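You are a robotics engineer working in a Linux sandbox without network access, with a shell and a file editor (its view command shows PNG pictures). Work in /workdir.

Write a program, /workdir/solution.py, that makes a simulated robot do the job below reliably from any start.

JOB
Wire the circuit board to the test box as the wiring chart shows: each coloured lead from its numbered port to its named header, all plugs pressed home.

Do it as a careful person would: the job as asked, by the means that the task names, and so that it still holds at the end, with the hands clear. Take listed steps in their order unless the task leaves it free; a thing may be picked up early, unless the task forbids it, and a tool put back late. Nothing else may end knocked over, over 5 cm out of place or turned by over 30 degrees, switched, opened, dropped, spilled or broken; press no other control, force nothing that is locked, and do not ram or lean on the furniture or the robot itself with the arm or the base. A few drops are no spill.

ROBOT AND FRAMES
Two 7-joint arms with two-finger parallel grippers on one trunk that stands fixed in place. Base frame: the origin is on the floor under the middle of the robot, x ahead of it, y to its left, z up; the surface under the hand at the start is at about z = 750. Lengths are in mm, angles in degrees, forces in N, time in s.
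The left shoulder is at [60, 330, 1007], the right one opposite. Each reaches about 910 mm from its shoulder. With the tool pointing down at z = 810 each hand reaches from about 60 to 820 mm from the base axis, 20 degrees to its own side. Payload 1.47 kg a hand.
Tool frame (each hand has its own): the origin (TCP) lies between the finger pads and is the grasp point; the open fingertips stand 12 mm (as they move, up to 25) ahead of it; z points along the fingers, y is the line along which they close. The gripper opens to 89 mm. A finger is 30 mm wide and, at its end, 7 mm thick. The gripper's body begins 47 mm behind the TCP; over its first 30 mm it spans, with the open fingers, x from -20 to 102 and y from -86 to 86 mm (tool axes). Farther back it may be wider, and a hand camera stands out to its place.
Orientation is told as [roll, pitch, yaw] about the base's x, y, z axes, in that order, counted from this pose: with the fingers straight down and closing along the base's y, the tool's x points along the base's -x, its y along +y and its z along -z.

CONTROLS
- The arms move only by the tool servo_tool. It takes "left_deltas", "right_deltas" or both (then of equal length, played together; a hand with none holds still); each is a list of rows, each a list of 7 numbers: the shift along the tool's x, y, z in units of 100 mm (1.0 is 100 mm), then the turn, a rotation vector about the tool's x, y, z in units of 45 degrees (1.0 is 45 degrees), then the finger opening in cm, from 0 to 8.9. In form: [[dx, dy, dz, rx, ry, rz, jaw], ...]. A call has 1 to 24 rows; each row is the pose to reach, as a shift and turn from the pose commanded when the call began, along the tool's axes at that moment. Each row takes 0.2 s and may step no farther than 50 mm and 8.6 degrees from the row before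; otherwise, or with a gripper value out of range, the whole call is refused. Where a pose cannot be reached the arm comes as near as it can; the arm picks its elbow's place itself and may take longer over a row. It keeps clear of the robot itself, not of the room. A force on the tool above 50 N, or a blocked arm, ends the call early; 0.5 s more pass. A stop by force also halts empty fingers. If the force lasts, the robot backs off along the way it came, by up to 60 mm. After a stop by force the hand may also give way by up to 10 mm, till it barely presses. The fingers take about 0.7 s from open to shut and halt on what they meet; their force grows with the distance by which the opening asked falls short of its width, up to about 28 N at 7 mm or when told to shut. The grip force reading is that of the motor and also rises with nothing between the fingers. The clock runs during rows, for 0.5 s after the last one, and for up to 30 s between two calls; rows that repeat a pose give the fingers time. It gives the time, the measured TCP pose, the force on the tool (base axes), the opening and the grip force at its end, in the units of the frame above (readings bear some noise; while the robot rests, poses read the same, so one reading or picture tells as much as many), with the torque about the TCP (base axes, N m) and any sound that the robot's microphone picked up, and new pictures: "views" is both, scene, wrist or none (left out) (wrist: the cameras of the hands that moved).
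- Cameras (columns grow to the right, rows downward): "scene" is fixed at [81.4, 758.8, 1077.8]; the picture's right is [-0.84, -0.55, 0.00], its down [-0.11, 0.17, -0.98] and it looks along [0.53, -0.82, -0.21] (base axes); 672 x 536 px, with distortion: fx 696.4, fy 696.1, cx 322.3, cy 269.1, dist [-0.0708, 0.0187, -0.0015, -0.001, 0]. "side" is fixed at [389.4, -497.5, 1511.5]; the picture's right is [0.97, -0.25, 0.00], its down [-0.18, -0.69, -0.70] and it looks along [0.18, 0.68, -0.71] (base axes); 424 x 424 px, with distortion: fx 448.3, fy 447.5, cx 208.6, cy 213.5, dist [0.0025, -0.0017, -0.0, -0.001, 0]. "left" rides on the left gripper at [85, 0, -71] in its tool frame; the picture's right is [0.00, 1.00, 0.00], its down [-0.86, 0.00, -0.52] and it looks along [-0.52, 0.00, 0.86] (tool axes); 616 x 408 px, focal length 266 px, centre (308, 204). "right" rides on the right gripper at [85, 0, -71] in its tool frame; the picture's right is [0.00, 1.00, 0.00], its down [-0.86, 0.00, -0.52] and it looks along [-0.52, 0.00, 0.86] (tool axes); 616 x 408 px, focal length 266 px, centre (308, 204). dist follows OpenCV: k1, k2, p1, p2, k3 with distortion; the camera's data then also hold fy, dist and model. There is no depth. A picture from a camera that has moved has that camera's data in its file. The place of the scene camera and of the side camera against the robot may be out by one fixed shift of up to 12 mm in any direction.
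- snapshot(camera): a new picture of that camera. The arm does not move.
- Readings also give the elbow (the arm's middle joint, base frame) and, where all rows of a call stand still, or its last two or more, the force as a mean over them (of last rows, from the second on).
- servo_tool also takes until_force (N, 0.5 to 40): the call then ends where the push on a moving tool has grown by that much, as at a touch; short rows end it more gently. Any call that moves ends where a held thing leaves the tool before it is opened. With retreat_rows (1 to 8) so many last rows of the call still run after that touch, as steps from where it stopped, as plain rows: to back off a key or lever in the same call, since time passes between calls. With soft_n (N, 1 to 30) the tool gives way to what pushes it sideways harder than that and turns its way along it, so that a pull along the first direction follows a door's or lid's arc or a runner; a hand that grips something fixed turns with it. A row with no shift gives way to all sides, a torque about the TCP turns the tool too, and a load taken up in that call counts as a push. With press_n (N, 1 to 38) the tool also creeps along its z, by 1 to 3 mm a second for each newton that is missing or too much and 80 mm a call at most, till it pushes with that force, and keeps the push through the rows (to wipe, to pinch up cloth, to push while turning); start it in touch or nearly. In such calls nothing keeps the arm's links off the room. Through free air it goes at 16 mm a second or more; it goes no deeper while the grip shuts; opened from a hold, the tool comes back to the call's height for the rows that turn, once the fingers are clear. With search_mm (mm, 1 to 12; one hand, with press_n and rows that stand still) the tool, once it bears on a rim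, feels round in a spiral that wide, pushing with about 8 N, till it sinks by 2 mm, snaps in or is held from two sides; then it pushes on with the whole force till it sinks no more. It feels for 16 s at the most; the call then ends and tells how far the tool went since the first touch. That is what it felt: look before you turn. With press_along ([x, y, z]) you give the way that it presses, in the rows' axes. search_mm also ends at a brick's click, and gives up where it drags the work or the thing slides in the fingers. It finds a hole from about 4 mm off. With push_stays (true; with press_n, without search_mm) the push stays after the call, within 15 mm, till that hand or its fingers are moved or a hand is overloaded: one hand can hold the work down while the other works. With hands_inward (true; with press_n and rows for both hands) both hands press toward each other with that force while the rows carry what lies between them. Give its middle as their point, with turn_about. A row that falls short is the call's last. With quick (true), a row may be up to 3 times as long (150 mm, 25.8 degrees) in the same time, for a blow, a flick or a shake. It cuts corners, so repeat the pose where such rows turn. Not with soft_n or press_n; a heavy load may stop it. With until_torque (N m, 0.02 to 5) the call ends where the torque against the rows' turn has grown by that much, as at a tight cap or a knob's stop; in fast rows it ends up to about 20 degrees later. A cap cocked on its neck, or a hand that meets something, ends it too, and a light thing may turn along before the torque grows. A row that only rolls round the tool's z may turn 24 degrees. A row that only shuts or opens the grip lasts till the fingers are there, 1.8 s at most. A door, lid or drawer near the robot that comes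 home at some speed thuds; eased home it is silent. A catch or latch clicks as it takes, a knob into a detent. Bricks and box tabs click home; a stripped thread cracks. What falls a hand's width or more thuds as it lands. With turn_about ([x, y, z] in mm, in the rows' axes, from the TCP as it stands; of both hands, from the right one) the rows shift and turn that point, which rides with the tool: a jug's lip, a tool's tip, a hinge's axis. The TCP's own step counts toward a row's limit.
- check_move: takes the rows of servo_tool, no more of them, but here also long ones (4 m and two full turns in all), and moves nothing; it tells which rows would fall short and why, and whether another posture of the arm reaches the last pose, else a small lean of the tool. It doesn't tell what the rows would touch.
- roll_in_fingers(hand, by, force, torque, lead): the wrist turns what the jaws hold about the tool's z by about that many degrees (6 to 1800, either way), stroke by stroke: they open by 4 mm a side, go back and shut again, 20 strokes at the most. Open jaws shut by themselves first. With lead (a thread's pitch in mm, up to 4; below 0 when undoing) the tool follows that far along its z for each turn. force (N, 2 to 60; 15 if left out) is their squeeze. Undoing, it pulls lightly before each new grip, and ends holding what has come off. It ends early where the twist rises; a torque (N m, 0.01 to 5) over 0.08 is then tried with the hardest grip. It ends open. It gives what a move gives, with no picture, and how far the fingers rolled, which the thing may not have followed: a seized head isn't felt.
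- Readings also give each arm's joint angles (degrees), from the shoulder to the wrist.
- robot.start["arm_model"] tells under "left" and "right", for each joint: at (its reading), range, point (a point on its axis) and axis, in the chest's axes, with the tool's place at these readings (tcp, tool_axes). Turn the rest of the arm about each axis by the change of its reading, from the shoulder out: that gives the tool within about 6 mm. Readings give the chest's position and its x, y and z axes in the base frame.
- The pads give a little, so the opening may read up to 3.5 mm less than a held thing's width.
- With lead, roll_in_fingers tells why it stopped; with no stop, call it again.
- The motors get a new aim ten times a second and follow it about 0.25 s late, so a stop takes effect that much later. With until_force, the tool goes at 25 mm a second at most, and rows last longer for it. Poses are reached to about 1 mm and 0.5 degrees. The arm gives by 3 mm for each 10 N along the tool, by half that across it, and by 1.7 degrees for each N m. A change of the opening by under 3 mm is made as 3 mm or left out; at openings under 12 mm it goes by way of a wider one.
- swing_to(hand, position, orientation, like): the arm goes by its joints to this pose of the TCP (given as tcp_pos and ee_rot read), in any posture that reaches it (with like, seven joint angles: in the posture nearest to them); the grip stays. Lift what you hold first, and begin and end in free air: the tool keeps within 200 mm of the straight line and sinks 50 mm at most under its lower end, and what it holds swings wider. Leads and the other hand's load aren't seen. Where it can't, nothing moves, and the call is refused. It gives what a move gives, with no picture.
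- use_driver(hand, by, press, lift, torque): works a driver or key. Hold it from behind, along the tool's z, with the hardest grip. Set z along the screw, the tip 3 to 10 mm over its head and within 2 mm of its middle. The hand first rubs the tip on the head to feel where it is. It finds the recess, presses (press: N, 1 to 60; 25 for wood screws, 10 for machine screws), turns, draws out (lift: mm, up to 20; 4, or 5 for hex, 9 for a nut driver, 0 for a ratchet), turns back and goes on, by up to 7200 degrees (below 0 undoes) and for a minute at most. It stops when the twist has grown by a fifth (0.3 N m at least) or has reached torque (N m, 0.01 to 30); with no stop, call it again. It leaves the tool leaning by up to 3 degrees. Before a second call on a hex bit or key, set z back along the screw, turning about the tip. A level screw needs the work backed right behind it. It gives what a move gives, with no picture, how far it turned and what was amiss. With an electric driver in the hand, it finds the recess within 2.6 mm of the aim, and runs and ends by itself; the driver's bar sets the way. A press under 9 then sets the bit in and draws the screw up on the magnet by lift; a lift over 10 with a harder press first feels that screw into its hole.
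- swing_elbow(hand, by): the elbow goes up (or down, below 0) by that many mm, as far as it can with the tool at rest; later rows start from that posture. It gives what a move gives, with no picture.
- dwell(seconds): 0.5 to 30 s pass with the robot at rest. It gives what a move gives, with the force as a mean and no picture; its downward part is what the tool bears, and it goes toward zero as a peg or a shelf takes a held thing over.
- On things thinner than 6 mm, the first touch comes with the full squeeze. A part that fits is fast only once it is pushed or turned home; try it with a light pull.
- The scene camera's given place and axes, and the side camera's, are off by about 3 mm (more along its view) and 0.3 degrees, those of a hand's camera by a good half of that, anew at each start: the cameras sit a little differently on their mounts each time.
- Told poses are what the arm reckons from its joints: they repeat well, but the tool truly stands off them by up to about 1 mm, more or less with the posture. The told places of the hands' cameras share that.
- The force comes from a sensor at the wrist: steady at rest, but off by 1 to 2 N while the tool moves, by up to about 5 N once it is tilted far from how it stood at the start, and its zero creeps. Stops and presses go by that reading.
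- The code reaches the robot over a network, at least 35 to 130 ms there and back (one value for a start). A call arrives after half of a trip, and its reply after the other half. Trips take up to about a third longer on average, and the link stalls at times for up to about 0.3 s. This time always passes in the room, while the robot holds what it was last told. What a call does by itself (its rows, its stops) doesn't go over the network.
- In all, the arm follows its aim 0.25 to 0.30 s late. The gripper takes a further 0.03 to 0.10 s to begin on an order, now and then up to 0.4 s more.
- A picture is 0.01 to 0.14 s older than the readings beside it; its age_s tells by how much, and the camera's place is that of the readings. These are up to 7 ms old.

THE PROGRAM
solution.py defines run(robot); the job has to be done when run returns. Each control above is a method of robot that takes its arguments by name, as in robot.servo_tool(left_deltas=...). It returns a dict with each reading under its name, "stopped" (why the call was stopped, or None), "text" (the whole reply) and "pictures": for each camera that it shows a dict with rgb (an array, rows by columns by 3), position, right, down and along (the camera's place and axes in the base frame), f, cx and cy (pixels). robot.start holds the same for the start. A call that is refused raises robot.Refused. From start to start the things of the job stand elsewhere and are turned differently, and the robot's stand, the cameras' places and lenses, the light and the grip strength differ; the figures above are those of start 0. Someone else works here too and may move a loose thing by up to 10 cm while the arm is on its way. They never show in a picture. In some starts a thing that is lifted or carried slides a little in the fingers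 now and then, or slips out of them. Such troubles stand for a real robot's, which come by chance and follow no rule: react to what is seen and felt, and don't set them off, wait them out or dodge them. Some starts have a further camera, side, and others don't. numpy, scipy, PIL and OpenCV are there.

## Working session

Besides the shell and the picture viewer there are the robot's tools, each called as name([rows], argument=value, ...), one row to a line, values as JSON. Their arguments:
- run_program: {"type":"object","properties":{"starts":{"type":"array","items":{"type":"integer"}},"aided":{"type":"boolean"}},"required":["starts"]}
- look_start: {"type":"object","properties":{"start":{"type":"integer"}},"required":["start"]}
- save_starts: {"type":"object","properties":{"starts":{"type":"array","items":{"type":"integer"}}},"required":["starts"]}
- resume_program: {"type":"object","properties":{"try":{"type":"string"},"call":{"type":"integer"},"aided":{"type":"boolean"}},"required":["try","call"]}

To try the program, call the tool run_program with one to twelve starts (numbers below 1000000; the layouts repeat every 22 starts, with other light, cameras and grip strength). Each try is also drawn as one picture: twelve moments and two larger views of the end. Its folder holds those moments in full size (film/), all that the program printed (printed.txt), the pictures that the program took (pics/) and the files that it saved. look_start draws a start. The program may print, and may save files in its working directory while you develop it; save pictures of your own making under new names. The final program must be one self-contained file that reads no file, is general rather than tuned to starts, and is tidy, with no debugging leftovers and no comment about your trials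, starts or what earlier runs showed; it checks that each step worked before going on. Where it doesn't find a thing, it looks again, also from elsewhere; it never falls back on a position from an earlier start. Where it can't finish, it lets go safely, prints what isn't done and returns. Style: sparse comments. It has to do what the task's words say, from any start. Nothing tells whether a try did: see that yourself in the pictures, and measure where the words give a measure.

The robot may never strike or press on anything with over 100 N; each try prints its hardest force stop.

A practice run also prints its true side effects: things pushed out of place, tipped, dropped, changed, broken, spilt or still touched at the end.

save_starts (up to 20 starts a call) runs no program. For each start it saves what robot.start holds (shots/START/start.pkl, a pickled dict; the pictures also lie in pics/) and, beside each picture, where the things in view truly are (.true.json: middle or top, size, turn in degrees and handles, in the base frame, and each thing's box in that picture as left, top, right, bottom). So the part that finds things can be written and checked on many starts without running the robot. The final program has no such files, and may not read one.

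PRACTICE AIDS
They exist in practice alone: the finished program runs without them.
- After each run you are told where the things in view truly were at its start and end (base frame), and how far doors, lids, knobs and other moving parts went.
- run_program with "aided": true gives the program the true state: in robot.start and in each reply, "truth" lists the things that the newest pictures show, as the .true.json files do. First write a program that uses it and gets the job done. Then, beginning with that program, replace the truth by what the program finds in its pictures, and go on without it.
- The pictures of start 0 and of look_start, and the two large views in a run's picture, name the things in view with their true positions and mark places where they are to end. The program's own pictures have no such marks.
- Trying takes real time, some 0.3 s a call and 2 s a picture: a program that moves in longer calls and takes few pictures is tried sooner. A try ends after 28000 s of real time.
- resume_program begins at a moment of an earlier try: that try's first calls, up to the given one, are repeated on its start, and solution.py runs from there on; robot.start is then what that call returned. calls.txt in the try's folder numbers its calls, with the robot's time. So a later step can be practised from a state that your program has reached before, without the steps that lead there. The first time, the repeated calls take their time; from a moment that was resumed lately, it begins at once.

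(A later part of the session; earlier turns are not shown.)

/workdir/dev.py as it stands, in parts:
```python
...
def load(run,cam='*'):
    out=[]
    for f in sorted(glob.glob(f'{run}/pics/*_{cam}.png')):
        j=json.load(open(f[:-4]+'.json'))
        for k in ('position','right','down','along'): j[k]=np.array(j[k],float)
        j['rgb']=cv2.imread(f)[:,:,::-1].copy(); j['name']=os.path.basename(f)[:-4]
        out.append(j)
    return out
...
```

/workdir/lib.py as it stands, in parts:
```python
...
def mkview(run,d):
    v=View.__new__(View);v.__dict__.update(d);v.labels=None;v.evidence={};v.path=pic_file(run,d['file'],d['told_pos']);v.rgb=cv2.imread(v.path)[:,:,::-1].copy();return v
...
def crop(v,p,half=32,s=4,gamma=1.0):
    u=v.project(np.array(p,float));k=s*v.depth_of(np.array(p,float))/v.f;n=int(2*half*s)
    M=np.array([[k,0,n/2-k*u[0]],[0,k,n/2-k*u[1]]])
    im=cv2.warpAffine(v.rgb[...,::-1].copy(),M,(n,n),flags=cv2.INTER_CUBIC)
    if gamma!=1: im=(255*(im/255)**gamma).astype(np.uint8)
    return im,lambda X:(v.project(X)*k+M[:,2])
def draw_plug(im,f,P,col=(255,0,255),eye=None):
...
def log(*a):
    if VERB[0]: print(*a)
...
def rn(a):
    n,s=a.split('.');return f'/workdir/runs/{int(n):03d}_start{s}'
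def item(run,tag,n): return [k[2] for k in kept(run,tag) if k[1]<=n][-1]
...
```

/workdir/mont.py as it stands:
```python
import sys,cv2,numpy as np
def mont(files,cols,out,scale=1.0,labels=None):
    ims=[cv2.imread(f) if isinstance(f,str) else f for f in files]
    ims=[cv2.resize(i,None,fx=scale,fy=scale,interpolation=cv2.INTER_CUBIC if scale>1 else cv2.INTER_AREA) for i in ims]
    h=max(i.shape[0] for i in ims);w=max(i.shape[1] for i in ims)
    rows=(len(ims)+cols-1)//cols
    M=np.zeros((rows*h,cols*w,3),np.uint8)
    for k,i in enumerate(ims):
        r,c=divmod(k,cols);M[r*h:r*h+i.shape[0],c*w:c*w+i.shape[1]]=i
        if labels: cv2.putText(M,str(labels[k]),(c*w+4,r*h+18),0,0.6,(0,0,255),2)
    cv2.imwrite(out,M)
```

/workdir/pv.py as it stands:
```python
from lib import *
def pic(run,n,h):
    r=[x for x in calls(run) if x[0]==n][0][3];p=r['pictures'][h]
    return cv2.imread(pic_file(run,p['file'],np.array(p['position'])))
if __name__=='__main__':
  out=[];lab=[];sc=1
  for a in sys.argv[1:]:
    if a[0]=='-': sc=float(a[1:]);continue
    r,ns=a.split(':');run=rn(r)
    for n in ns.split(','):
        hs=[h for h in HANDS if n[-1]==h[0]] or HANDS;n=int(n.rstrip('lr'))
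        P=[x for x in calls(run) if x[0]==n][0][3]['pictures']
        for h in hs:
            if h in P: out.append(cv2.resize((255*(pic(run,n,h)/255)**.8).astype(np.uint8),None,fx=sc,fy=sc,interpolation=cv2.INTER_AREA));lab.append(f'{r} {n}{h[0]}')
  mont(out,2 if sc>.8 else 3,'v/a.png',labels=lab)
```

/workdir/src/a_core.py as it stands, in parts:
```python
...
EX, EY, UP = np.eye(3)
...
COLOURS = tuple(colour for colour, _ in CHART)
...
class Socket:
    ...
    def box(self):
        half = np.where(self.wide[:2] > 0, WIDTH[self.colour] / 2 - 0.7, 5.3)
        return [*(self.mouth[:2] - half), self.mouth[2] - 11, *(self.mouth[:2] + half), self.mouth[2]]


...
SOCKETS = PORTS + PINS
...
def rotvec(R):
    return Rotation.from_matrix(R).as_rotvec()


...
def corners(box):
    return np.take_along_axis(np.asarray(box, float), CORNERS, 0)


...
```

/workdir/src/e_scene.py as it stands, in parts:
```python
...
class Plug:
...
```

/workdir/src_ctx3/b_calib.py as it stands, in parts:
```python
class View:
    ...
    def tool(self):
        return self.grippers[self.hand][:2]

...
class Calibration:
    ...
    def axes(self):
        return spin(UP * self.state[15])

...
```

```bash
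cd /workdir; python lg.py 11.27 11.26 11.32 -g'^seat |probe|held' -w135 | sed -E 's/\[[-0-9. ]+\] [0-9.]+$//' | head -130
```

```text
== 011_start27
22 seat right port 2 tool [[0.94, 0.0, 0.34], [0.34, 0.0, -0.94]]
24 held [0.7 0.6] 0.0 fit 0.86 361.36 [-0.3 -0.1 -0.4] [0. 1.1 0.]
28 probe (0, 0) [0. 0.2] 7.6 7.5@4/1 7.4@10/4 7.4 
34 probe (1.7, 0) [2.7 -0.7] 8.3 8.2@6/3 8.2@9/3 8.2 
41 probe (-1.7, 0) [-0.8 -0.1] 8.0 7.8@5/3 7.7@8/3 7.7 
47 probe (0, 1.5) [1.2 0.5] 8.2 8.1@4/1 8.1@10/2 8.1 
54 probe (0, -1.5) [0.3 -1.8] 8.0 7.9@4/1 7.9@10/3 7.9 
60 probe (3.4, 0) [3.4 0.4] 8.3 8.3@5/2 8.2@10/3 8.2 
68 probe (-3.4, 0) [-3.7 0.5] 8.1 8.3@5/2 8.1@10/2 8.1 
73 held [0.7 0.7] 0.0 fit 0.86 369.33 [0.1 -0. -0.2] [0.1 -0.9 -0.1]
77 probe (0, 0) [0. 0.3] 7.7 7.5@5/2 7.4@8/1 7.4 
84 probe (1.7, 0) [0.2 0.5] 7.0 6.7@4/2 6.3@9/2 6.3 
91 probe (-1.7, 0) [-2.5 -0.5] 7.9 7.9@4/1 7.9@9/2 7.9 
98 probe (0, 1.5) [-0.2 1.3] 7.0 6.6@4/1 6.0@8/1 6.0 
104 probe (0, -1.5) [-0.4 -2.4] 8.1 8.1@5/1 8.1@10/3 8.1 
111 probe (3.4, 0) [3. 0.1] 7.9 8.0@5/1 7.8@9/3 7.8 
118 probe (-3.4, 0) [-3.7 -0.5] 8.1 8.0@5/0 7.9@9/1 7.9 
128 probe (1.7, 1.5) [0.1 0.7] 7.1 7.0@4/2 5.7@8/1 4.2@12/0 -0.4@12/1SNAP -0.4 
143 seat right port 5 tool [[0.98, 0.0, 0.17], [0.17, 0.0, -0.98]]
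145 held [0.7 0.4] 0.0 fit 0.71 376.67 [-0. 0.6 0.5] [0.1 4.6 -0.3]
149 probe (0, 0) [-0.4 0.4] 6.6 6.6@5/2 6.5@10/3 6.5 
156 probe (1.7, 0) [1.9 0.1] 6.9 6.9@7/4 6.8@9/1 6.8 
167 probe (-1.7, 0) [-2.1 1.] 6.6 5.9@4/1 4.7@9/2 3.7@14/2 3.1@19/3 -1.2@18/0SNAP -1.2 
183 held [0.6 0.7] 0.0 fit 0.78 250.93 [-0.3 0.2 0.2] [0. 2.5 -0.]
194 held [0. 0.7] 0.0 fit 0.73 212.66 [-1.3 0.1 2.9] [-0.4 1.5 0.1]
200 let go STOP the held thing left the tool; th [-1.4 0.9 1.2]
204 seat left FAN tool [[-0.98, 0.0, -0.17], [0.17, 0.0, -0.98]]
== 011_start26
24 seat right port 6 tool [[0.98, 0.0, 0.17], [0.17, 0.0, -0.98]]
26 held [0.8 0.8] 0.0 fit 0.82 342.64 [0.4 0.2 0.8] [-0.3 2.7 0.]
33 probe (0, 0) [-0.3 0.2] 6.2 5.5@4/1 5.1@8/1 3.1@12/2 -0.9@13/2SNAP -1.0 
47 seat left port 2 tool [[0.94, 0.0, 0.34], [0.34, 0.0, -0.94]]
49 held [0.8 0.5] -0.1 fit 0.86 364.69 [-0.6 -0.6 -0.6] [0.1 -1.8 -0.3]
53 probe (0, 0) [0.2 0.5] 7.6 7.2@5/2 7.1@10/4 7.1 
59 probe (1.7, 0) [2.1 0.6] 7.6 7.2@4/0 6.4@8/1 6.4 
65 probe (-1.7, 0) [2. 0.5] 8.5 7.6@4/4 6.4@8/4 6.4 
71 probe (0, 1.5) [0.8 1.3] 8.4 8.4@5/3 8.2@8/2 8.2 
78 probe (0, -1.5) [0.3 -1.9] 8.5 8.5@5/3 8.4@8/2 8.4 
85 probe (3.4, 0) [3.5 -0.1] 8.9 8.7@5/2 8.7@9/1 8.7 
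92 probe (-3.4, 0) [-3.3 0.4] 8.6 8.7@5/1 8.6@10/4 8.6 
97 held [0.8 0.5] -0.1 fit 0.86 368.44 [0.4 -0. 0.3] [-0.2 1.4 0.3]
101 probe (0, 0) [0.6 -0.1] 8.3 7.1@4/0 6.2@8/3 6.2 
108 probe (1.7, 0) [0.1 0.2] 7.1 7.1@4/1 5.9@9/2 5.9 
114 probe (-1.7, 0) [0. 0.5] 8.6 6.9@4/3 6.6@8/3 6.6 
120 probe (0, 1.5) [0.6 2.6] 8.5 8.3@5/0 8.4@10/3 8.4 
127 probe (0, -1.5) [0.2 -2.1] 8.0 7.9@5/3 7.9@9/1 7.9 
133 probe (3.4, 0) [3.5 -0.1] 8.1 8.0@4/1 8.0@10/2 8.0 
140 probe (-3.4, 0) [-3.5 0.2] 8.1 8.1@5/3 8.0@8/1 8.0 
147 probe (1.7, 1.5) [1.7 1.7] 8.0 8.1@6/3 7.9@9/2 7.9 
155 probe (-1.7, -1.5) [-1.8 -1.6] 8.3 8.3@4/1 8.2@10/2 8.2 
162 probe (1.7, -1.5) [1.8 -0.2] 7.5 7.4@4/0 5.9@8/1 5.9 
168 probe (-1.7, 1.5) [-2.1 2.4] 8.2 8.1@5/1 8.2@9/3 8.2 
174 held [0.8 0.5] -0.1 fit 0.87 388.92 [0.3 -0. -0.4] [0.2 3.2 -0.2]
178 probe (0, 0) [0.5 -0.1] 8.3 7.4@4/2 6.6@7/0 6.6 
185 probe (1.7, 0) [1.5 -0.1] 7.7 7.6@5/1 7.0@9/3 7.0 
191 probe (-1.7, 0) [0.4 -0.1] 9.2 7.4@4/3 6.9@8/3 6.9 
198 probe (0, 1.5) [0.5 0.2] 8.4 8.3@6/3 7.6@8/2 7.6 
205 probe (0, -1.5) [0.3 -0.5] 8.3 7.3@4/0 6.7@8/2 6.7 
212 probe (3.4, 0) [3.4 -0.1] 8.5 8.5@5/1 8.4@9/3 8.4 
221 probe (-3.4, 0) [-0.6 -0.4] 8.6 7.1@2/1 5.3@7/1 3.8@11/1 -0.6@13/2SNAP -0.6 
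238 held [0.8 0.9] 0.4 fit 0.75 347.7 [1. -0.2 -0.4] [-0.3 4.7 -0.8]
245 seat left port 3 tool [[0.94, 0.0, 0.34], [0.34, 0.0, -0.94]]
247 held [0.8 0.6] 0.0 fit 0.65 226.02 [-0.2 -0. -1.2] [0.1 -3.3 -0.1]
251 probe (0, 0) [-0.4 -0.1] 7.6 7.2@4/1 6.8@8/2 6.8 
258 probe (1.7, 0) [2.3 0.2] 8.7 8.6@5/3 8.6@8/1 8.6 
265 probe (-1.7, 0) [-0.7 0.6] 9.2 7.4@4/2 7.2@9/3 7.2 
271 probe (0, 1.5) [1.1 2.2] 8.8 8.7@4/0 8.7@9/3 8.7 
278 probe (0, -1.5) [-0.1 -0.5] 8.0 7.2@4/2 6.6@8/0 6.6 
285 probe (3.4, 0) [3.8 0.7] 8.6 8.5@4/1 8.5@9/1 8.5 
292 probe (-3.4, 0) [-3.2 -0.5] 8.9 8.9@5/3 8.8@9/1 8.8 
297 held [0.7 0.5] 0.0 fit 0.77 259.34 [-0.2 0. 0.1] [-0.1 0.3 0.]
301 probe (0, 0) [0.7 0.4] 9.2 7.3@3/1 6.6@8/3 6.6 
307 probe (1.7, 0) [3. 0.1] 8.5 8.5@5/3 8.5@9/3 8.5 
313 probe (-1.7, 0) [-0.6 0.2] 9.1 7.1@4/2 7.0@7/3 7.0 
320 probe (0, 1.5) [0.3 1.9] 8.3 8.3@6/1 8.2@8/1 8.2 
327 probe (0, -1.5) [-0.5 -0.2] 8.1 8.0@4/1 6.6@6/2 6.6 
334 probe (3.4, 0) [3.8 -0.1] 8.6 8.6@5/3 8.5@9/4 8.5 
341 probe (-3.4, 0) [-3.8 0.6] 8.5 8.5@5/1 8.5@8/2 8.5 
348 probe (1.7, 1.5) [1.4 1.3] 8.5 8.5@4/0 8.5@10/4 8.5 
355 probe (-1.7, -1.5) [-1.2 -0.4] 8.2 7.0@4/2 6.4@7/1 6.4 
362 probe (1.7, -1.5) [0.9 -1.2] 8.5 8.5@4/0 8.5@9/3 8.5 
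369 probe (-1.7, 1.5) [-1.5 1.1] 8.3 8.1@4/1 8.1@10/3 8.1 
373 held [0.8 0.6] 0.0 fit 0.72 238.2 [-0.6 -0. -0.4] [0.1 -2.6 -0.1]
377 probe (0, 0) [0.3 0.4] 9.0 7.6@3/1 7.2@9/3 7.2 
383 probe (1.7, 0) [2.9 0.9] 8.5 8.4@5/2 8.4@9/3 8.4 
390 probe (-1.7, 0) [-0.8 -0.] 9.0 7.7@4/3 6.9@8/4 6.9 
396 probe (0, 1.5) [1.3 2.1] 8.6 8.5@4/0 8.5@9/3 8.5 
403 probe (0, -1.5) [-0.2 -0.2] 8.6 8.2@4/1 6.6@7/0 6.6 
409 probe (3.4, 0) [3.4 0.2] 8.5 8.3@4/1 8.4@10/3 8.4 
416 probe (-3.4, 0) [-3.1 -0.7] 8.7 8.5@4/1 8.5@9/1 8.5 
423 probe (1.7, 1.5) [1.5 1.4] 8.5 8.4@4/0 8.5@10/4 8.5 
430 probe (-1.7, -1.5) [-1.3 -1.7] 8.2 8.2@5/3 7.8@8/1 7.8 
437 probe (1.7, -1.5) [1.9 -1.2] 8.4 8.4@5/2 8.3@9/4 8.3 
444 probe (-1.7, 1.5) [-1.2 1.7] 8.4 8.4@4/1 8.4@9/2 8.4 
== 011_start32
29 held [0.7 0.9] -0.1 fit 0.46 92.45 [-0.9 -0.8 1.5] [-0.3 3. 0.]
36 seat right SERIAL tool [[0.0, 0.98, 0.17], [0.0, 0.17, -0.98]]
52 seat right port 4 tool [[0.77, 0.0, 0.64], [0.64, 0.0, -0.77]]
55 held [0.7 0.7] 0.5 fit 0.44 103.28 [-0.1 -0.5 -0.1] [-0.1 0.6 0.1]
59 probe (0, 0) [0.8 -0.6] 8.1 7.0@4/1 6.9@8/1 6.9 
66 probe (1.7, 0) [1.9 -0.6] 7.5 7.2@4/2 6.9@9/4 6.9 
72 probe (-1.7, 0) [-2.2 -0.3] 7.3 7.2@3/1 7.1@9/4 7.1 
79 probe (0, 1.5) [0.1 1.1] 7.2 7.1@4/0 7.1@10/4 7.1 
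85 probe (0, -1.5) [-0.2 -1.7] 7.5 7.2@4/0 7.5@9/2 7.5 
92 probe (3.4, 0) [3.9 -0.1] 7.4 7.3@5/3 7.0@8/1 7.0 
99 probe (-3.4, 0) [-3.1 -0.6] 7.4 7.3@4/2 7.2@8/1 7.2 
104 held [0.7 0.7] -0.1 fit 0.43 96.91 [0.4 -0. 0.1] [-0. 1.4 -0.2]
108 probe (0, 0) [0.6 -0.3] 8.3 7.5@4/3 7.2@9/2 7.2 
118 probe (1.7, 0) [0.8 1.2] 8.0 7.1@3/1 5.6@7/3 4.0@11/3 -0.9@12/2SNAP -0.9 
135 held [0.7 0.7] -0.1 fit 0.87 390.96 [0.3 -0.1 -0.4] [-0.3 0. -0.3]
141 seat right port 6 tool [[0.87, 0.0, 0.5], [0.5, 0.0, -0.87]]
143 held [0.7 0.4] -0.1 fit 0.42 173.16 [-1.5 0. -0.2] [-0. -0.4 0.1]
147 probe (0, 0) [0.1 0.4] 7.5 7.4@6/3 7.3@10/2 7.3 
153 probe (1.7, 0) [0.8 1.3] 6.9 6.4@4/2 6.0@9/2 6.0 
159 probe (-1.7, 0) [-2.2 -0.4] 8.0 7.9@5/1 7.9@10/2 7.9 
169 probe (0, 1.5) [0.4 1.3] 8.1 6.4@3/1 5.6@8/1 3.8@12/1 -0.7@13/3SNAP -0.7 
```

```bash
cd /workdir; export OMP_NUM_THREADS=1 OPENBLAS_NUM_THREADS=1; cat > hv.py <<'E'
from lib import *
def seat_name(run,n):
    c=None
    for l in open(run+'/log.txt'):
        m=l.split()
        if ' seat ' in l and int(m[0][1:])<=n: c=next(s for s in SOCKETS if s.name in l)
    return c
if __name__=='__main__':
  out=[];lab=[]
  for a in sys.argv[1:]:
    r,ns=a.split(':');run=rn(r)
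    for n in ns.split(','):
      d=item(run,'held',int(n));V=[mkview(run,v) for v in d['views']];P=Plug(**d['plug']);S=seat_name(run,int(n))
      print(a,COLOURS[P.colour],round(P.fit,2),round(P.gain),(P.pos-d['expected'][0])@V[0].tool[1],np.degrees(rotvec(P.axes@d['expected'][1].T))@V[0].tool[1])
      for v in V:
        for dr in (0,1):
          im,f=crop(v,P.pos-UP*14,42,3.5,0.75)
          if dr:
            draw_plug(im,f,Plug(P.colour,*d['expected']),(255,255,0),eye=v.pos);draw_plug(im,f,P,eye=v.pos)
            if S:
              b=np.reshape(S.box(),(2,3));C=corners(b)[1::2][[0,1,3,2]];cv2.polylines(im,[(f(C)*4).round().astype(int)],True,(0,255,0),1,cv2.LINE_AA,2)
          out.append(im);lab.append(f'{r}:{n} {v.hand[0]}')
  mont(out,4,'v/a.png',labels=lab)
E
python hv.py 11.24:38,52 11.33:50,79
```

```text
11.24:38,52 red 0.79 427 [ 0.3   0.28 -0.86] [ 0.19 -6.02 -0.38]
11.24:38,52 red 0.77 395 [ 3.09  0.23 -6.16] [-0.42 -7.3  -0.06]
11.33:50,79 yellow 0.87 429 [-0.29 -0.06  1.11] [-0.41  8.07  0.5 ]
11.33:50,79 yellow 0.64 342 [-0.48  0.   -1.1 ] [ 0.14  6.71 -0.24]
```

View /workdir/v/a.png

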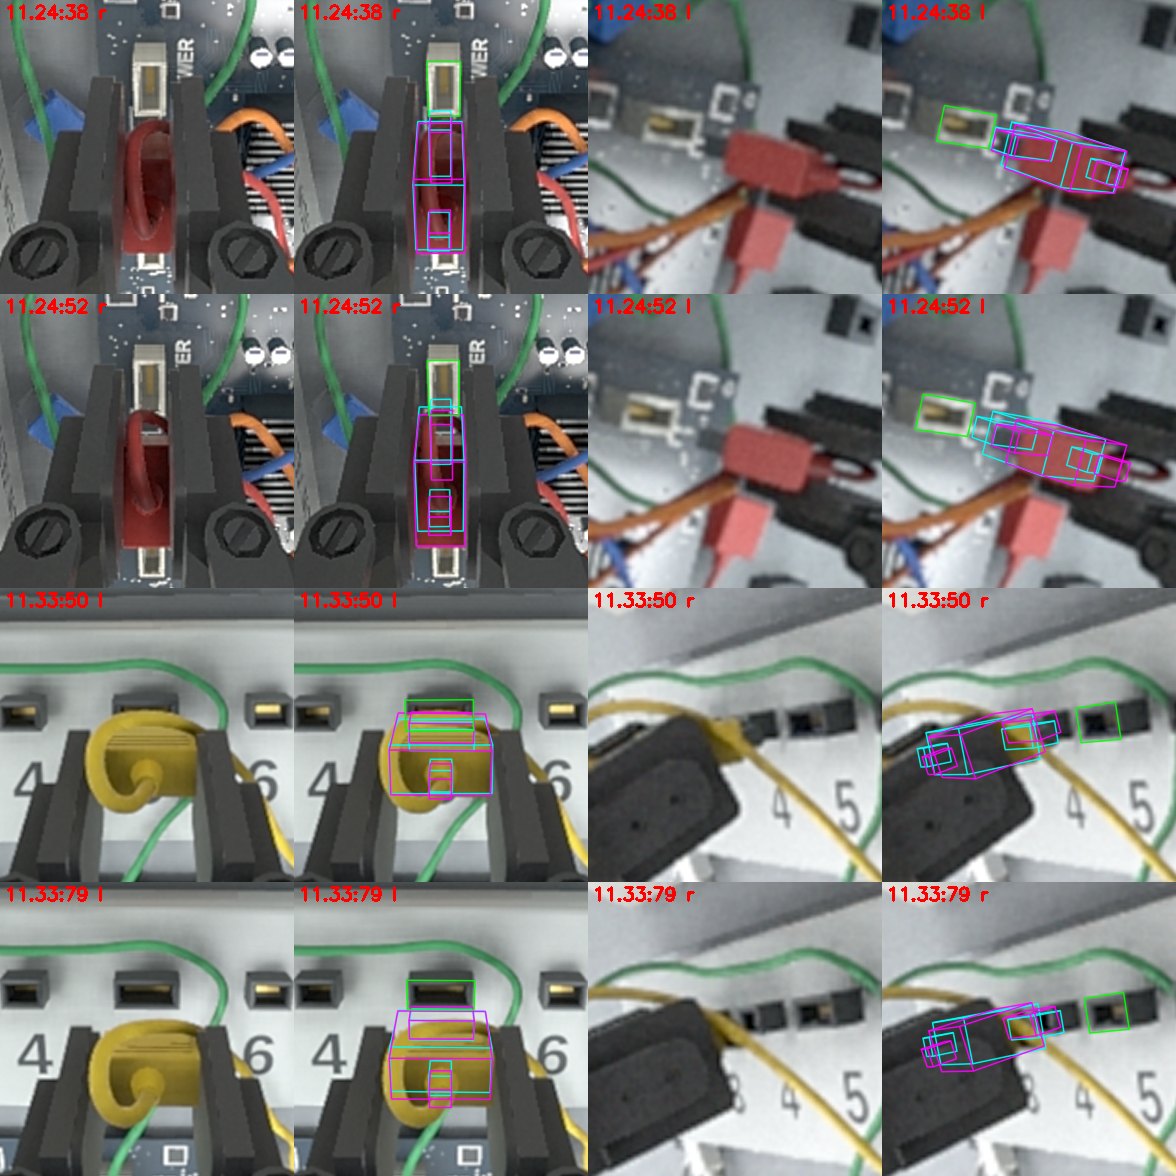

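```bash
cd /workdir; sed -n 36,52p runs/011_start24/calls.txt | cut -c1-200; cp solution.py sol_dev_backup.py; cat > solution.py <<'E'
import numpy as np, cv2
def run(robot):
    for h in ('left','right'):
        r=robot.snapshot(camera=h)
        cv2.imwrite(f'x_{h}.png',r['pictures'][h]['rgb'][...,::-1])
        print([t for t in r.get('truth',[]) if 'red' in t['name'] or 'POWER' in t['name']])
    print(robot.start['right_tcp_pos'],robot.start['right_ee_rot'],robot.start['right_ft_force'])
E
```

```text
36 139.0 s servo_tool
37 148.3 s servo_tool
38 152.0 s servo_tool
39 154.2 s servo_tool
40 156.3 s servo_tool
41 157.4 s servo_tool
42 158.5 s servo_tool
43 159.5 s servo_tool
44 160.8 s servo_tool
45 161.8 s servo_tool
46 162.8 s servo_tool
47 163.9 s servo_tool
48 165.3 s servo_tool
49 166.6 s servo_tool
50 167.6 s servo_tool
51 169.1 s servo_tool
52 170.2 s servo_tool
```

resume_program(try="011_start24", call=44, aided=true)

```text
start 24: the program ran to its end; ended at 161 s after 2 calls; force stops 0; side effects: red lead b is still touched; red lead is still touched; picture: runs/012_start24/film.png
truly, at the start (base frame, mm): red lead middle [549.0, -50.0, 781.0]; red plug middle [583.0, -191.0, 765.0], turned -113.0 degrees; red plug middle [589.0, -37.0, 784.0], turned -174.0 degrees; blue lead middle [529.0, -37.0, 783.0]; blue plug middle [652.0, -119.0, 766.0], turned -141.0 degrees; blue plug middle [473.0, 17.0, 764.0], turned -148.0 degrees; white lead middle [643.0, 62.0, 774.0]; white plug middle [536.0, -33.0, 784.0], turned -169.0 degrees; white plug middle [750.0, 128.0, 756.0], turned 65.0 degrees; yellow lead middle [474.0, -122.0, 776.0]; yellow plug middle [513.0, -73.0, 785.0], turned 135.0 degrees; yellow plug middle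 [459.0, -25.0, 762.0], turned 43.0 degrees; green lead middle [615.0, -96.0, 777.0]; green plug middle [613.0, 42.0, 765.0], turned -68.0 degrees; green plug middle [616.0, -82.0, 784.0], turned 166.0 degrees; orange lead middle [608.0, -105.0, 796.0]
truly, at the end (base frame, mm): red lead middle [562.0, -98.0, 786.0]; red plug middle [583.0, -195.0, 764.0], turned -99.0 degrees; red plug middle [620.0, -127.0, 791.0], turned 89.0 degrees; blue lead middle [527.0, -32.0, 775.0]; blue plug middle [654.0, -102.0, 767.0], turned -140.0 degrees; blue plug middle [472.0, 19.0, 764.0], turned -139.0 degrees; white lead middle [644.0, 60.0, 774.0]; white plug middle [534.0, -47.0, 785.0], turned -166.0 degrees; white plug middle [750.0, 128.0, 756.0], turned 64.0 degrees; yellow lead middle [467.0, -118.0, 770.0]; yellow plug middle [504.0, -61.0, 778.0], turned 147.0 degrees; yellow plug middle [458.0, -24.0, 762.0], turned 40.0 degrees; green lead middle [623.0, -93.0, 773.0]; green plug middle [623.0, 45.0, 764.0], turned -73.0 degrees; green plug middle [639.0, -69.0, 780.0], turned 117.0 degrees; orange lead middle [586.0, -44.0, 784.0]
[{'name': 'red lead', 'centre': [562.0, -98.0, 786.0], 'corners': [[540.0, -11.0, 789.0], [524.0, -22.0, 799.0], [564.0, -192.0, 764.0], [623.0, -153.0, 804.0]], 'top_z': 815.0}, {'name': 'red plug', 'centre': [583.0, -195.0, 764.0], 'size': [24.0, 12.0, 37.0], 'yaw': -99.0, 'tilt': 90, 'foot_top_z': [758.0, 770.0]}, {'name': 'red plug', 'centre': [620.0, -127.0, 791.0], 'size': [24.0, 12.0, 37.0], 'yaw': 89.0, 'tilt': 26, 'foot_top_z': [769.0, 813.0]}]
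[{'name': 'red lead', 'centre': [562.0, -98.0, 786.0], 'corners': [[540.0, -11.0, 789.0], [524.0, -22.0, 799.0], [564.0, -192.0, 764.0], [623.0, -153.0, 804.0]], 'top_z': 815.0}, {'name': 'red plug', 'centre': [583.0, -195.0, 764.0], 'size': [24.0, 12.0, 37.0], 'yaw': -99.0, 'tilt': 90, 'foot_top_z': [758.0, 770.0]}, {'name': 'red plug', 'centre': [620.0, -127.0, 791.0], 'size': [24.0, 12.0, 37.0], 'yaw': 89.0, 'tilt': 26, 'foot_top_z': [769.0, 813.0]}]
[619.9, -144.4, 811.7] [0.1, 6.0, 89.8] [-4.0, -1.5, 20.6]
```

```bash
cd /workdir; python -c "
import cv2,numpy as np
a=[cv2.imread(f'runs/012_start24/x_{h}.png') for h in ('left','right')]
cv2.imwrite('v/a.png',np.hstack([cv2.resize(x[60:340,160:460],None,fx=2,fy=2,interpolation=cv2.INTER_CUBIC) for x in a]))"
```

```text
(no output)
```

View /workdir/v/a.png

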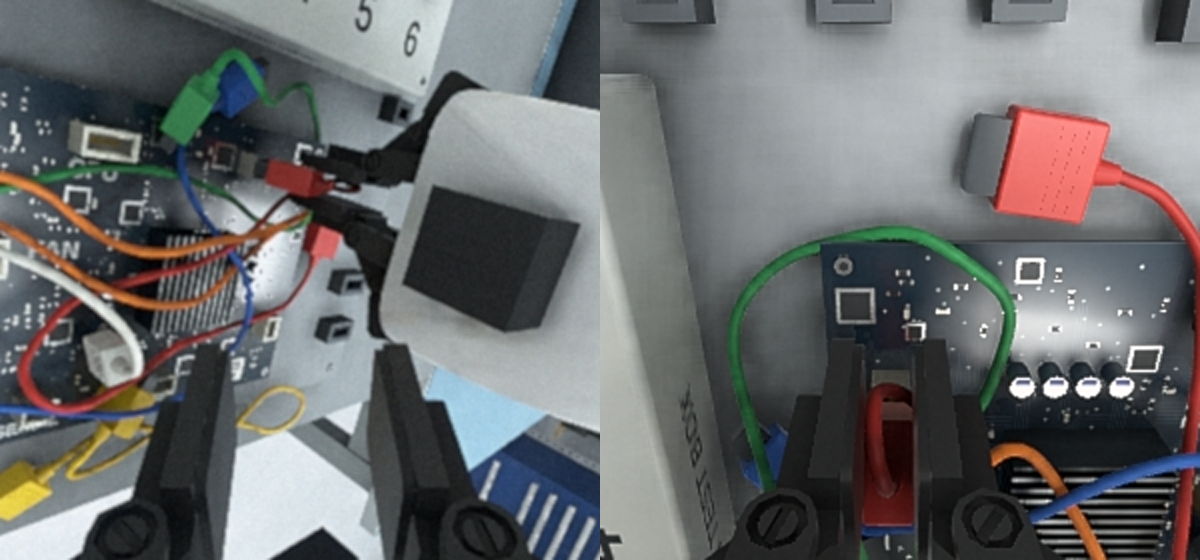

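```bash
cd /workdir; cp sol_dev_backup.py solution.py; python lg.py 11.32 -a -r16:56 -w190 | grep -v -E 'shares|seated|probe'; python lg.py 11.29 -a -r15:30 -w190| grep -v -E 'shares|seated|probe'; python lg.py 11.30 -a -r28:46 -w190| grep -v -E 'shares|seated|probe'; python - <<'E'
import pickle
s=pickle.load(open('/workdir/shots/0/start.pkl','rb'))
for h in ('left','right'):
    m=s['arm_model'][h];print(h,m['point'],m['axis'])
E
```

```text
== 011_start32
16 go None r [0.8 -1.4 -1.4] [-149. 48. 146. 129. -24. 93. 6.]
16 untwist right [-148.8 47.7 146.4 129.1 -24. 92.9 5.7]
18 go None l [0.1 0.5 0.1] [13. 42. -9. 56. 8. 85. 5.] r [-0. -0.1 0.2] [15. -41. -24. 130. -16. 89. -4.]
19 go None l [-0.4 -0.6 0.7] [-2. 16. -6. 103. 32. 56. -22.] r [-1. 0.4 -0.1] [31. 20. -15. 100. 33. 46. -0.]
20 go None l [0. -0.6 0.] [7. -9. 3. 142. 5. 22. 8.] r [0.4 0.3 0.1] [58. 10. -22. 119. -14. 29. 49.]
21 go None l [-0.8 -0.9 1.7] [-2. -38. -14. 130. -8. 87. -12.] r [0.1 0.2 0.1] [56. -18. -19. 153. -72. 14. 108.]
21 survey [2, 2, 2, 2, 2, 2] 0 []
21 STEP 1 6.4 l white [-120.5 -5.2 8.6] pass w16 o29 a84 r14 f-22 ang90 tilt4 [6.4 6.9 9.4 9.4 9.5 9.6 9.6 9.7]
22 go None l [-1.7 0.2 -1.3] [42. 1. -10. 139. -3. 37. -105.] r [-1.7 -0.5 -0.8] [54. -62. -40. 127. -36. 104. 22.]
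22 near 0.69 fit 0.77 0.72 [0.3 -0.4 0.1] [4.8 9.6 -3.2]
24 down None [0.6 0.7 2.] [-1.4 -0.3 5.7]
25 shut 16.5 [16.] [73.6] [-0. -2.3 5.6] None
26 carry None [-1.9 2.2 -2.7] [-0.1 0.3 0.2] 16.5 [45. 7. -8. 139. -21. 33. -90.]
26 way pass {'direct': inf, 'pass': 4.0, 'pass twice': inf, 'shift': 11.0}
26 handover 6.17 [-50. 0. 150.] [-0.1 0.5 -0.9] entry [30. 0. -3.] area [150.6] [10.] [12.]
28 carry None [0.6 0.4 1.] [-1.1 1. 1.1] 15.9 [15. 46. -24. 84. 61. 114. 54.]
29 go None r [-1.4 0.8 -2.3] [158. -75. -84. 92. -50. 69. -80.] l [-0.2 0.4 -0.5] [15. 46. -24. 84. 61. 114. 53.]
29 held [0.7 0.9] -0.1 fit 0.46 92.45 [-0.9 -0.8 1.5] [-0.3 3. 0.]
31 in None [0.4 0.6 -0.5] [173.7]
33 took 11.9 [12.] [-1.6 -2. 0.2] None
35 let go None [-0.9 1.1 1.1]
36 go None l [-0.3 -1.4 0.1] [19. -43. -27. 130. -18. 90. -1.]
36 way direct {'direct': 2.7, 'pass': inf, 'pass twice': 8.0, 'shift': 11.0}
36 seat right SERIAL tool [[0.0, 0.98, 0.17], [0.0, 0.17, -0.98]]
37 carry None [1.3 -21.9 49.] [-0. -0.1 0.1] 11.9 [176. -76. -91. 80. -68. 76. -33.]
37 SETBACK the lead could not be carried
37 lay down [-32.8 -214.7 43.6]
38 carry None [-19.4 245.2 121.3] [-0.1 -0.1 -0.1] 11.9 [175. -71. -90. 78. -63. 78. -34.]
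41 let go None [0.3 0.2 0.2]
42 go None l [-1.1 -1.4 -0.2] [23. 33. -27. 74. 23. 74. -6.] r [0.6 -0.3 -0.6] [68. -73. -41. 125. -44. 114. 32.]
43 go None l [0.4 0.1 -1.1] [38. -1. -29. 127. 10. 35. 4.] r [0.8 -0.1 -1.8] [153. -43. -102. 102. -58. 57. 70.]
44 go None l [-1. -0.1 -0.1] [34. -25. -41. 148. 14. 28. -13.] r [-0.5 0. 0.5] [106. -43. -76. 138. -67. 35. 78.]
45 go None l [1.1 0.3 1.1] [12. -40. -23. 130. -14. 89. -6.] r [-0.4 -1. -0.8] [101. -12. -47. 145. -81. 36. 123.]
46 go None r [-0.3 0.8 0.2] [97. 38. -32. 89. -29. 55. 84.] l [0.2 -0. 0.1] [12. -40. -22. 130. -14. 89. -6.]
46 survey [1, 2, 2, 2, 2, 2] 0 []
46 STEP 2 9.0 r white [-62.7 29.4 21.8] direct w16 o29 a91 r-12 f0 ang40 tilt51 [9. 9.1 9.3 9.4 9.6 9.6 9.6 10.1]
48 go None r [0.1 -0.4 -0.7] [83. 27. -26. 118. -84. 26. -57.] l [0.3 -0.4 0.3] [12. -40. -22. 130. -14. 89. -6.]
48 near 0.55 fit 0.7 0.78 [0.4 0.1 0.] [0.1 -0.1 1.4]
50 down None [-0.5 0.6 0.4] [0. 0.2 0.4]
51 shut 15.9 [16.] [91.1] [0.3 -0.3 1.6] None
52 carry None [0.6 -0. -0.8] [0.5 -0. 0.2] 15.9 [78. 33. -26. 111. -85. 22. -55.]
52 way direct {'direct': 4.0, 'pass': inf, 'pass twice': inf, 'shift': 11.0}
52 seat right port 4 tool [[0.77, 0.0, 0.64], [0.64, 0.0, -0.77]]
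54 carry None [0. 0.3 0.1] [-0.1 0.1 0.4] 16.5 [57. 54. -29. 76. -11. 24. 53.]
55 go None l [0.3 -0.1 0.9] [19. 33. -34. 102. 86. 75. -36.] r [-0.1 -0.3 0.1] [57. 54. -29. 76. -11. 24. 53.]
55 held [0.7 0.7] 0.5 fit 0.44 103.28 [-0.1 -0.5 -0.1] [-0.1 0.6 0.1]
55 area [94.5] angle [39.4] cost 3.61
== 011_start29
15 carry None [0.2 -0.1 0.9] [0.1 -0.6 0.2] 2.3 [47. 53. 9. 70. -30. 48. -115.]
17 let go None [0.1 0.1 0.]
19 go None l [-0.4 -0.3 -0.1] [-29. 5. -4. 109. 3. 68. 12.] r [0.9 0.2 0.2] [-0. -38. -14. 130. -9. 87. -11.]
20 go None l [0.2 -0.2 -0.8] [-35. -16. -17. 139. 27. 50. -21.] r [-0.1 0.2 0.2] [-0. -38. -15. 130. -9. 87. -12.]
21 go None l [-0.2 0.8 0.2] [-38. -49. 15. 169. 16. 34. 10.] r [-2.1 2.5 -2.4] [45. 52. 18. 55. -15. 49. 16.]
22 go None l [-0.1 -0.1 0.4] [-30. -37. 5. 130. 3. 86. -26.] r [1. -1. 0.4] [14. 22. 39. 119. 1. 6. 5.]
23 go None r [0.3 -79.3 1.2] [85. 35. -9. 86. -36. 37. 56.] l [0.1 -0.6 -0.5] [-30. -36. 5. 130. 3. 86. -25.]
24 go None l [-0.3 -0.7 0.9] [-7. 39. 28. 68. -39. 93. 63.] r [0.6 -1.7 -0.6] [51. -59. -40. 127. -35. 102. 19.]
25 go None l [-0.3 0.4 -1.1] [-37. 27. 35. 84. -15. 77. 44.] r [0.6 0.3 0.3] [51. -59. -40. 127. -34. 102. 19.]
25 survey [2, 2, 1, 2, 2, 2] 0 []
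25 STEP 1 0.8 l red [-39.1 5.9 34.5] direct w12 o25 a128 r-52 f14 ang0 tilt0 [0.8 1.2 1.6 5. 5.4 5.7 6.1 6.4]
26 go None l [-1.1 -0.4 0.6] [-48. -14. 38. 143. 11. 48. -6.] r [-0.3 0.1 0.] [51. -59. -40. 127. -34. 102. 19.]
26 near 0.82 fit 0.77 0.92 [0. -0. 0.] [0.2 -0.3 -0.5]
28 down None [-0.5 1.3 -0.1] [0.1 -0.8 0.1]
29 shut 12.0 [12.] [122.] [0.1 -0.6 0.2] None
30 carry None [0.3 -0.5 0.2] [0.3 -0.7 -0.3] 12.0 [-48. -8. 39. 146. 8. 40. -2.]
30 way direct {'direct': 0.4, 'pass': inf, 'pass twice': 4.6, 'shift': 11.0}
30 seat left port 2 tool [[0.0, -1.0, 0.0], [0.0, 0.0, -1.0]]
== 011_start30
28 go None l [0. 0.6 0.] [-3. -34. 49. 167. -19. 0. 71.] r [-0.2 -0.6 -0.5] [4. -37. 29. 174. -31. -2. 70.]
28 survey [2, 2, 2, 2, 2, 2] 0 []
28 STEP 2 3.8 l red [-124.1 -107.9 7.1] pass w24 o37 a75 r12 f-20 ang90 tilt7 [3.8 4.2 4.6 5.1 5.2 6. 6.6 6.7]
30 go None l [0.3 0.6 -0.] [21. 32. 39. 103. -32. 51. -115.] r [0.5 0.1 0.8] [25. -45. -30. 129. -20. 91. 2.]
30 near 0.68 fit 0.72 0.91 [-0. -0.3 0.1] [0.2 0.2 0.1]
32 down None [-0.1 -1.2 -0.8] [-0.3 -0.1 0.2]
33 shut 23.9 [24.] [81.6] [-0.5 -0.1 -0.1] None
34 carry None [0.5 -0.3 -0.4] [-0.2 -0.1 -0.2] 23.9 [22. 36. 36. 103. -35. 47. -114.]
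34 way pass {'direct': inf, 'pass': 2.8, 'pass twice': inf, 'shift': 11.0}
34 handover 5.93 [-50. 50. 150.] [-0. 0.7 -0.7] entry [30. 0. -3.] area [114.] [0.] [24.]
36 carry None [-0.4 -0.4 -0.2] [1.6 -0.5 -1.4] 24.4 [-0. 12. 20. 123. 59. 46. 66.]
37 go None r [0.6 -0.5 -1.3] [131. -29. -100. 122. 21. 33. -81.] l [0.2 0.1 -0.3] [-0. 12. 20. 123. 59. 46. 66.]
37 held [0.8 0.9] 0.4 fit 0.84 566.21 [0.2 1.5 -0.2] [0.4 1.2 0.7]
39 in None [0. 0.7 0.1] [96.]
40 took 23.9 [24.] [2.1 0.1 0.4] None
42 let go None [1.4 -0.5 -0.7]
43 go None l [-1.3 -0.4 0.3] [-13. -37. -6. 130. -4. 86. -18.]
43 way direct {'direct': 3.9, 'pass': inf, 'pass twice': 5.6, 'shift': 11.0}
43 seat right POWER tool [[1.0, 0.0, 0.0], [0.0, 0.0, -1.0]]
44 carry None [0.3 -0.3 -0.2] [-0.1 0.1 0.1] 23.9 [170. -46. -132. 86. -36. 64. 45.]
45 go None l [-0.4 0.7 -1.5] [4. 33. 5. 101. 70. 63. -36.] r [0. 0. 0.4] [170. -46. -132. 86. -36. 64. 45.]
45 held [0.6 0.6] -0.1 fit 0.89 465.08 [-0.5 0. 1.5] [0.5 1.8 -0.6]
45 area [78.4] angle [1.9] cost 5.64
left [[60.0, 330.0, 0.0], [60.0, 330.0, 0.0], [15.4, 497.1, 236.5], [58.5, 477.1, 258.8], [345.3, 276.6, 288.2], [345.3, 276.6, 288.2], [403.3, 227.4, 191.2]] [[0.0, 0.0, -1.0], [0.9662, 0.2579, 0.0], [0.1523, -0.5704, -0.8071], [0.5504, 0.7272, -0.4101], [-0.7583, 0.641, 0.1188], [0.6455, 0.7638, -0.0007], [0.0, 0.0009, 1.0]]
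right [[60.0, -330.0, 0.0], [60.0, -330.0, 0.0], [7.4, -427.1, 271.4], [46.2, -396.9, 289.7], [312.8, -176.5, 350.1], [312.8, -176.5, 350.1], [369.9, -126.2, 253.2]] [[0.0, 0.0, 1.0], [-0.8793, 0.4763, 0.0], [-0.1796, -0.3315, 0.9262], [-0.6494, 0.7472, 0.1415], [0.7494, 0.6604, -0.0474], [-0.6611, 0.7503, 0.001], [0.0, 0.0014, -1.0]]
```

```bash
cd /workdir; export OMP_NUM_THREADS=1; python lg.py 11.26 -a -r6:22 -w150 | grep -v shares; ls runs/011_start26/film | head -20; python pv.py -0.62 11.26:10,18,19
```

```text
== 011_start26
6 go None l [0.1 0.1 -0.2] [-51. -41. 110. 114. -6. 40. 69.] r [0.6 -0.8 0.] [-11. -36. -8. 130. -5. 86. -17.]
6 survey [2, 2, 2, 2, 2, 2] 0 []
6 STEP 0 10.4 l TUG white [96.5 100.1 14.8] fit0.9 at [63.7 98.6 19.7] tilt0 [1.9 2.6 3.4 3.9 3.9 4. 4.5 5.7]
7 go None l [0.9 -1. -1.] [-120. -48. 128. 82. 40. 69. 81.] r [-0.1 0.2 0.1] [-11. -37. -8. 131. -5. 86. -16.]
9 down STOP the force on the tool changed by [0.2 0.4 0.7] [0.1 -0.2 0.4]
10 cord 2.3 [-0.2 -0.4 0.]
11 carry None [0.1 -0.6 -0.1] [-0.1 -0.2 -0.3] 2.3 [-119. -49. 128. 84. 41. 68. 80.]
11 lay down [22.8 296. 28.9]
12 carry None [0.5 -0. 1.] [-0.2 -0.4 0.2] 2.3 [-125. -37. 127. 112. 39. 51. 41.]
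13 carry STOP the force on the tool changed by [0.7 1.2 4.2] [-0.3 -0.4 0.8] 2.3 [-126. -40. 128. 112. 42. 49. 39.]
15 let go None [-0.2 -0.3 0.]
16 go None l [0.5 -0.6 -0.5] [-132. -22. 135. 102. 47. 56. -16.] r [-0. -0.1 -0.3] [2. 15. 1. 105. 30. 50. -12.]
17 go None l [-0.6 -0.4 -0.] [-89. -0. 117. 131. -16. 25. 42.] r [-0.5 -0.2 -0.] [13. -5. 8. 137. -8. 22. 29.]
18 go None l [0.4 -0.7 0.9] [-121. 35. 143. 163. -78. 19. 95.] r [0.9 0.7 2.6] [2. -38. -16. 130. -10. 88. -10.]
19 go None l [0.3 0.3 1.] [-87. -37. 149. 85. -24. 64. 72.] r [0.4 -0.1 0.] [2. -38. -16. 130. -10. 87. -11.]
19 survey [2, 2, 2, 2, 2, 2] 0 []
19 STEP 1 1.7 r orange [-11.3 48.4 34.6] direct w16 o29 a129 r-47 f7 ang10 tilt9 [1.7 2.6 2.9 4.1 4.3 4.7 6. 6.1]
20 go None r [0.4 -0.9 -1.2] [24. 39. 22. 80. -22. 70. 133.] l [-1.9 0.1 -0.4] [-114. 71. 139. 126. -42. 113. 31.]
20 near 0.76 fit 0.75 0.91 [-0. 0.1 0.] [0.4 -0.8 0.5]
22 down None [-0.9 -0.2 0.4] [0.7 0.6 0.3]
00_0s.png
01_38s.png
02_74s.png
03_116s.png
04_155s.png
05_202s.png
06_262s.png
07_325s.png
08_402s.png
09_499s.png
10_614s.png
11_737s.png
```

View /workdir/v/a.png

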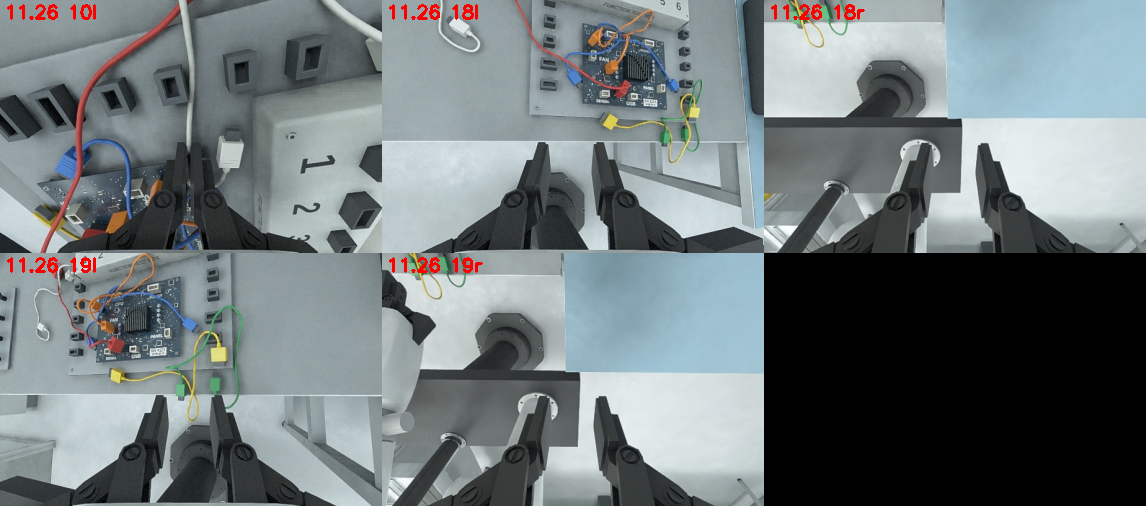

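```bash
cd /workdir; export OMP_NUM_THREADS=1; python lg.py 11.26 -a -r445:480 -w150 | grep -v shares; python pv.py -0.62 11.26:373
```

```text
== 011_start26
448 go None r [0.2 -0.3 -0.6] [8. -40. -20. 130. -13. 88. -7.]
448 SETBACK the plug was not seated
448 lay down [-47.7 -230.5 34.2]
450 carry None [-0.7 0.4 -1.] [0.3 -0.5 0.] 16.0 [45. 58. 25. 68. -73. 56. -80.]
451 carry None [0.1 -0.2 0.8] [0.2 -0.5 0.] 16.0 [46. 61. 24. 67. -74. 55. -80.]
453 let go None [0.2 -0.2 -0.2]
454 HEARD: THUD, THUD
455 go None l [-0.6 -0.3 0.] [-12. -37. -7. 131. -4. 86. -17.] r [-0.1 -0.4 0.2] [8. -40. -20. 130. -13. 88. -7.]
455 end 244 MB
```

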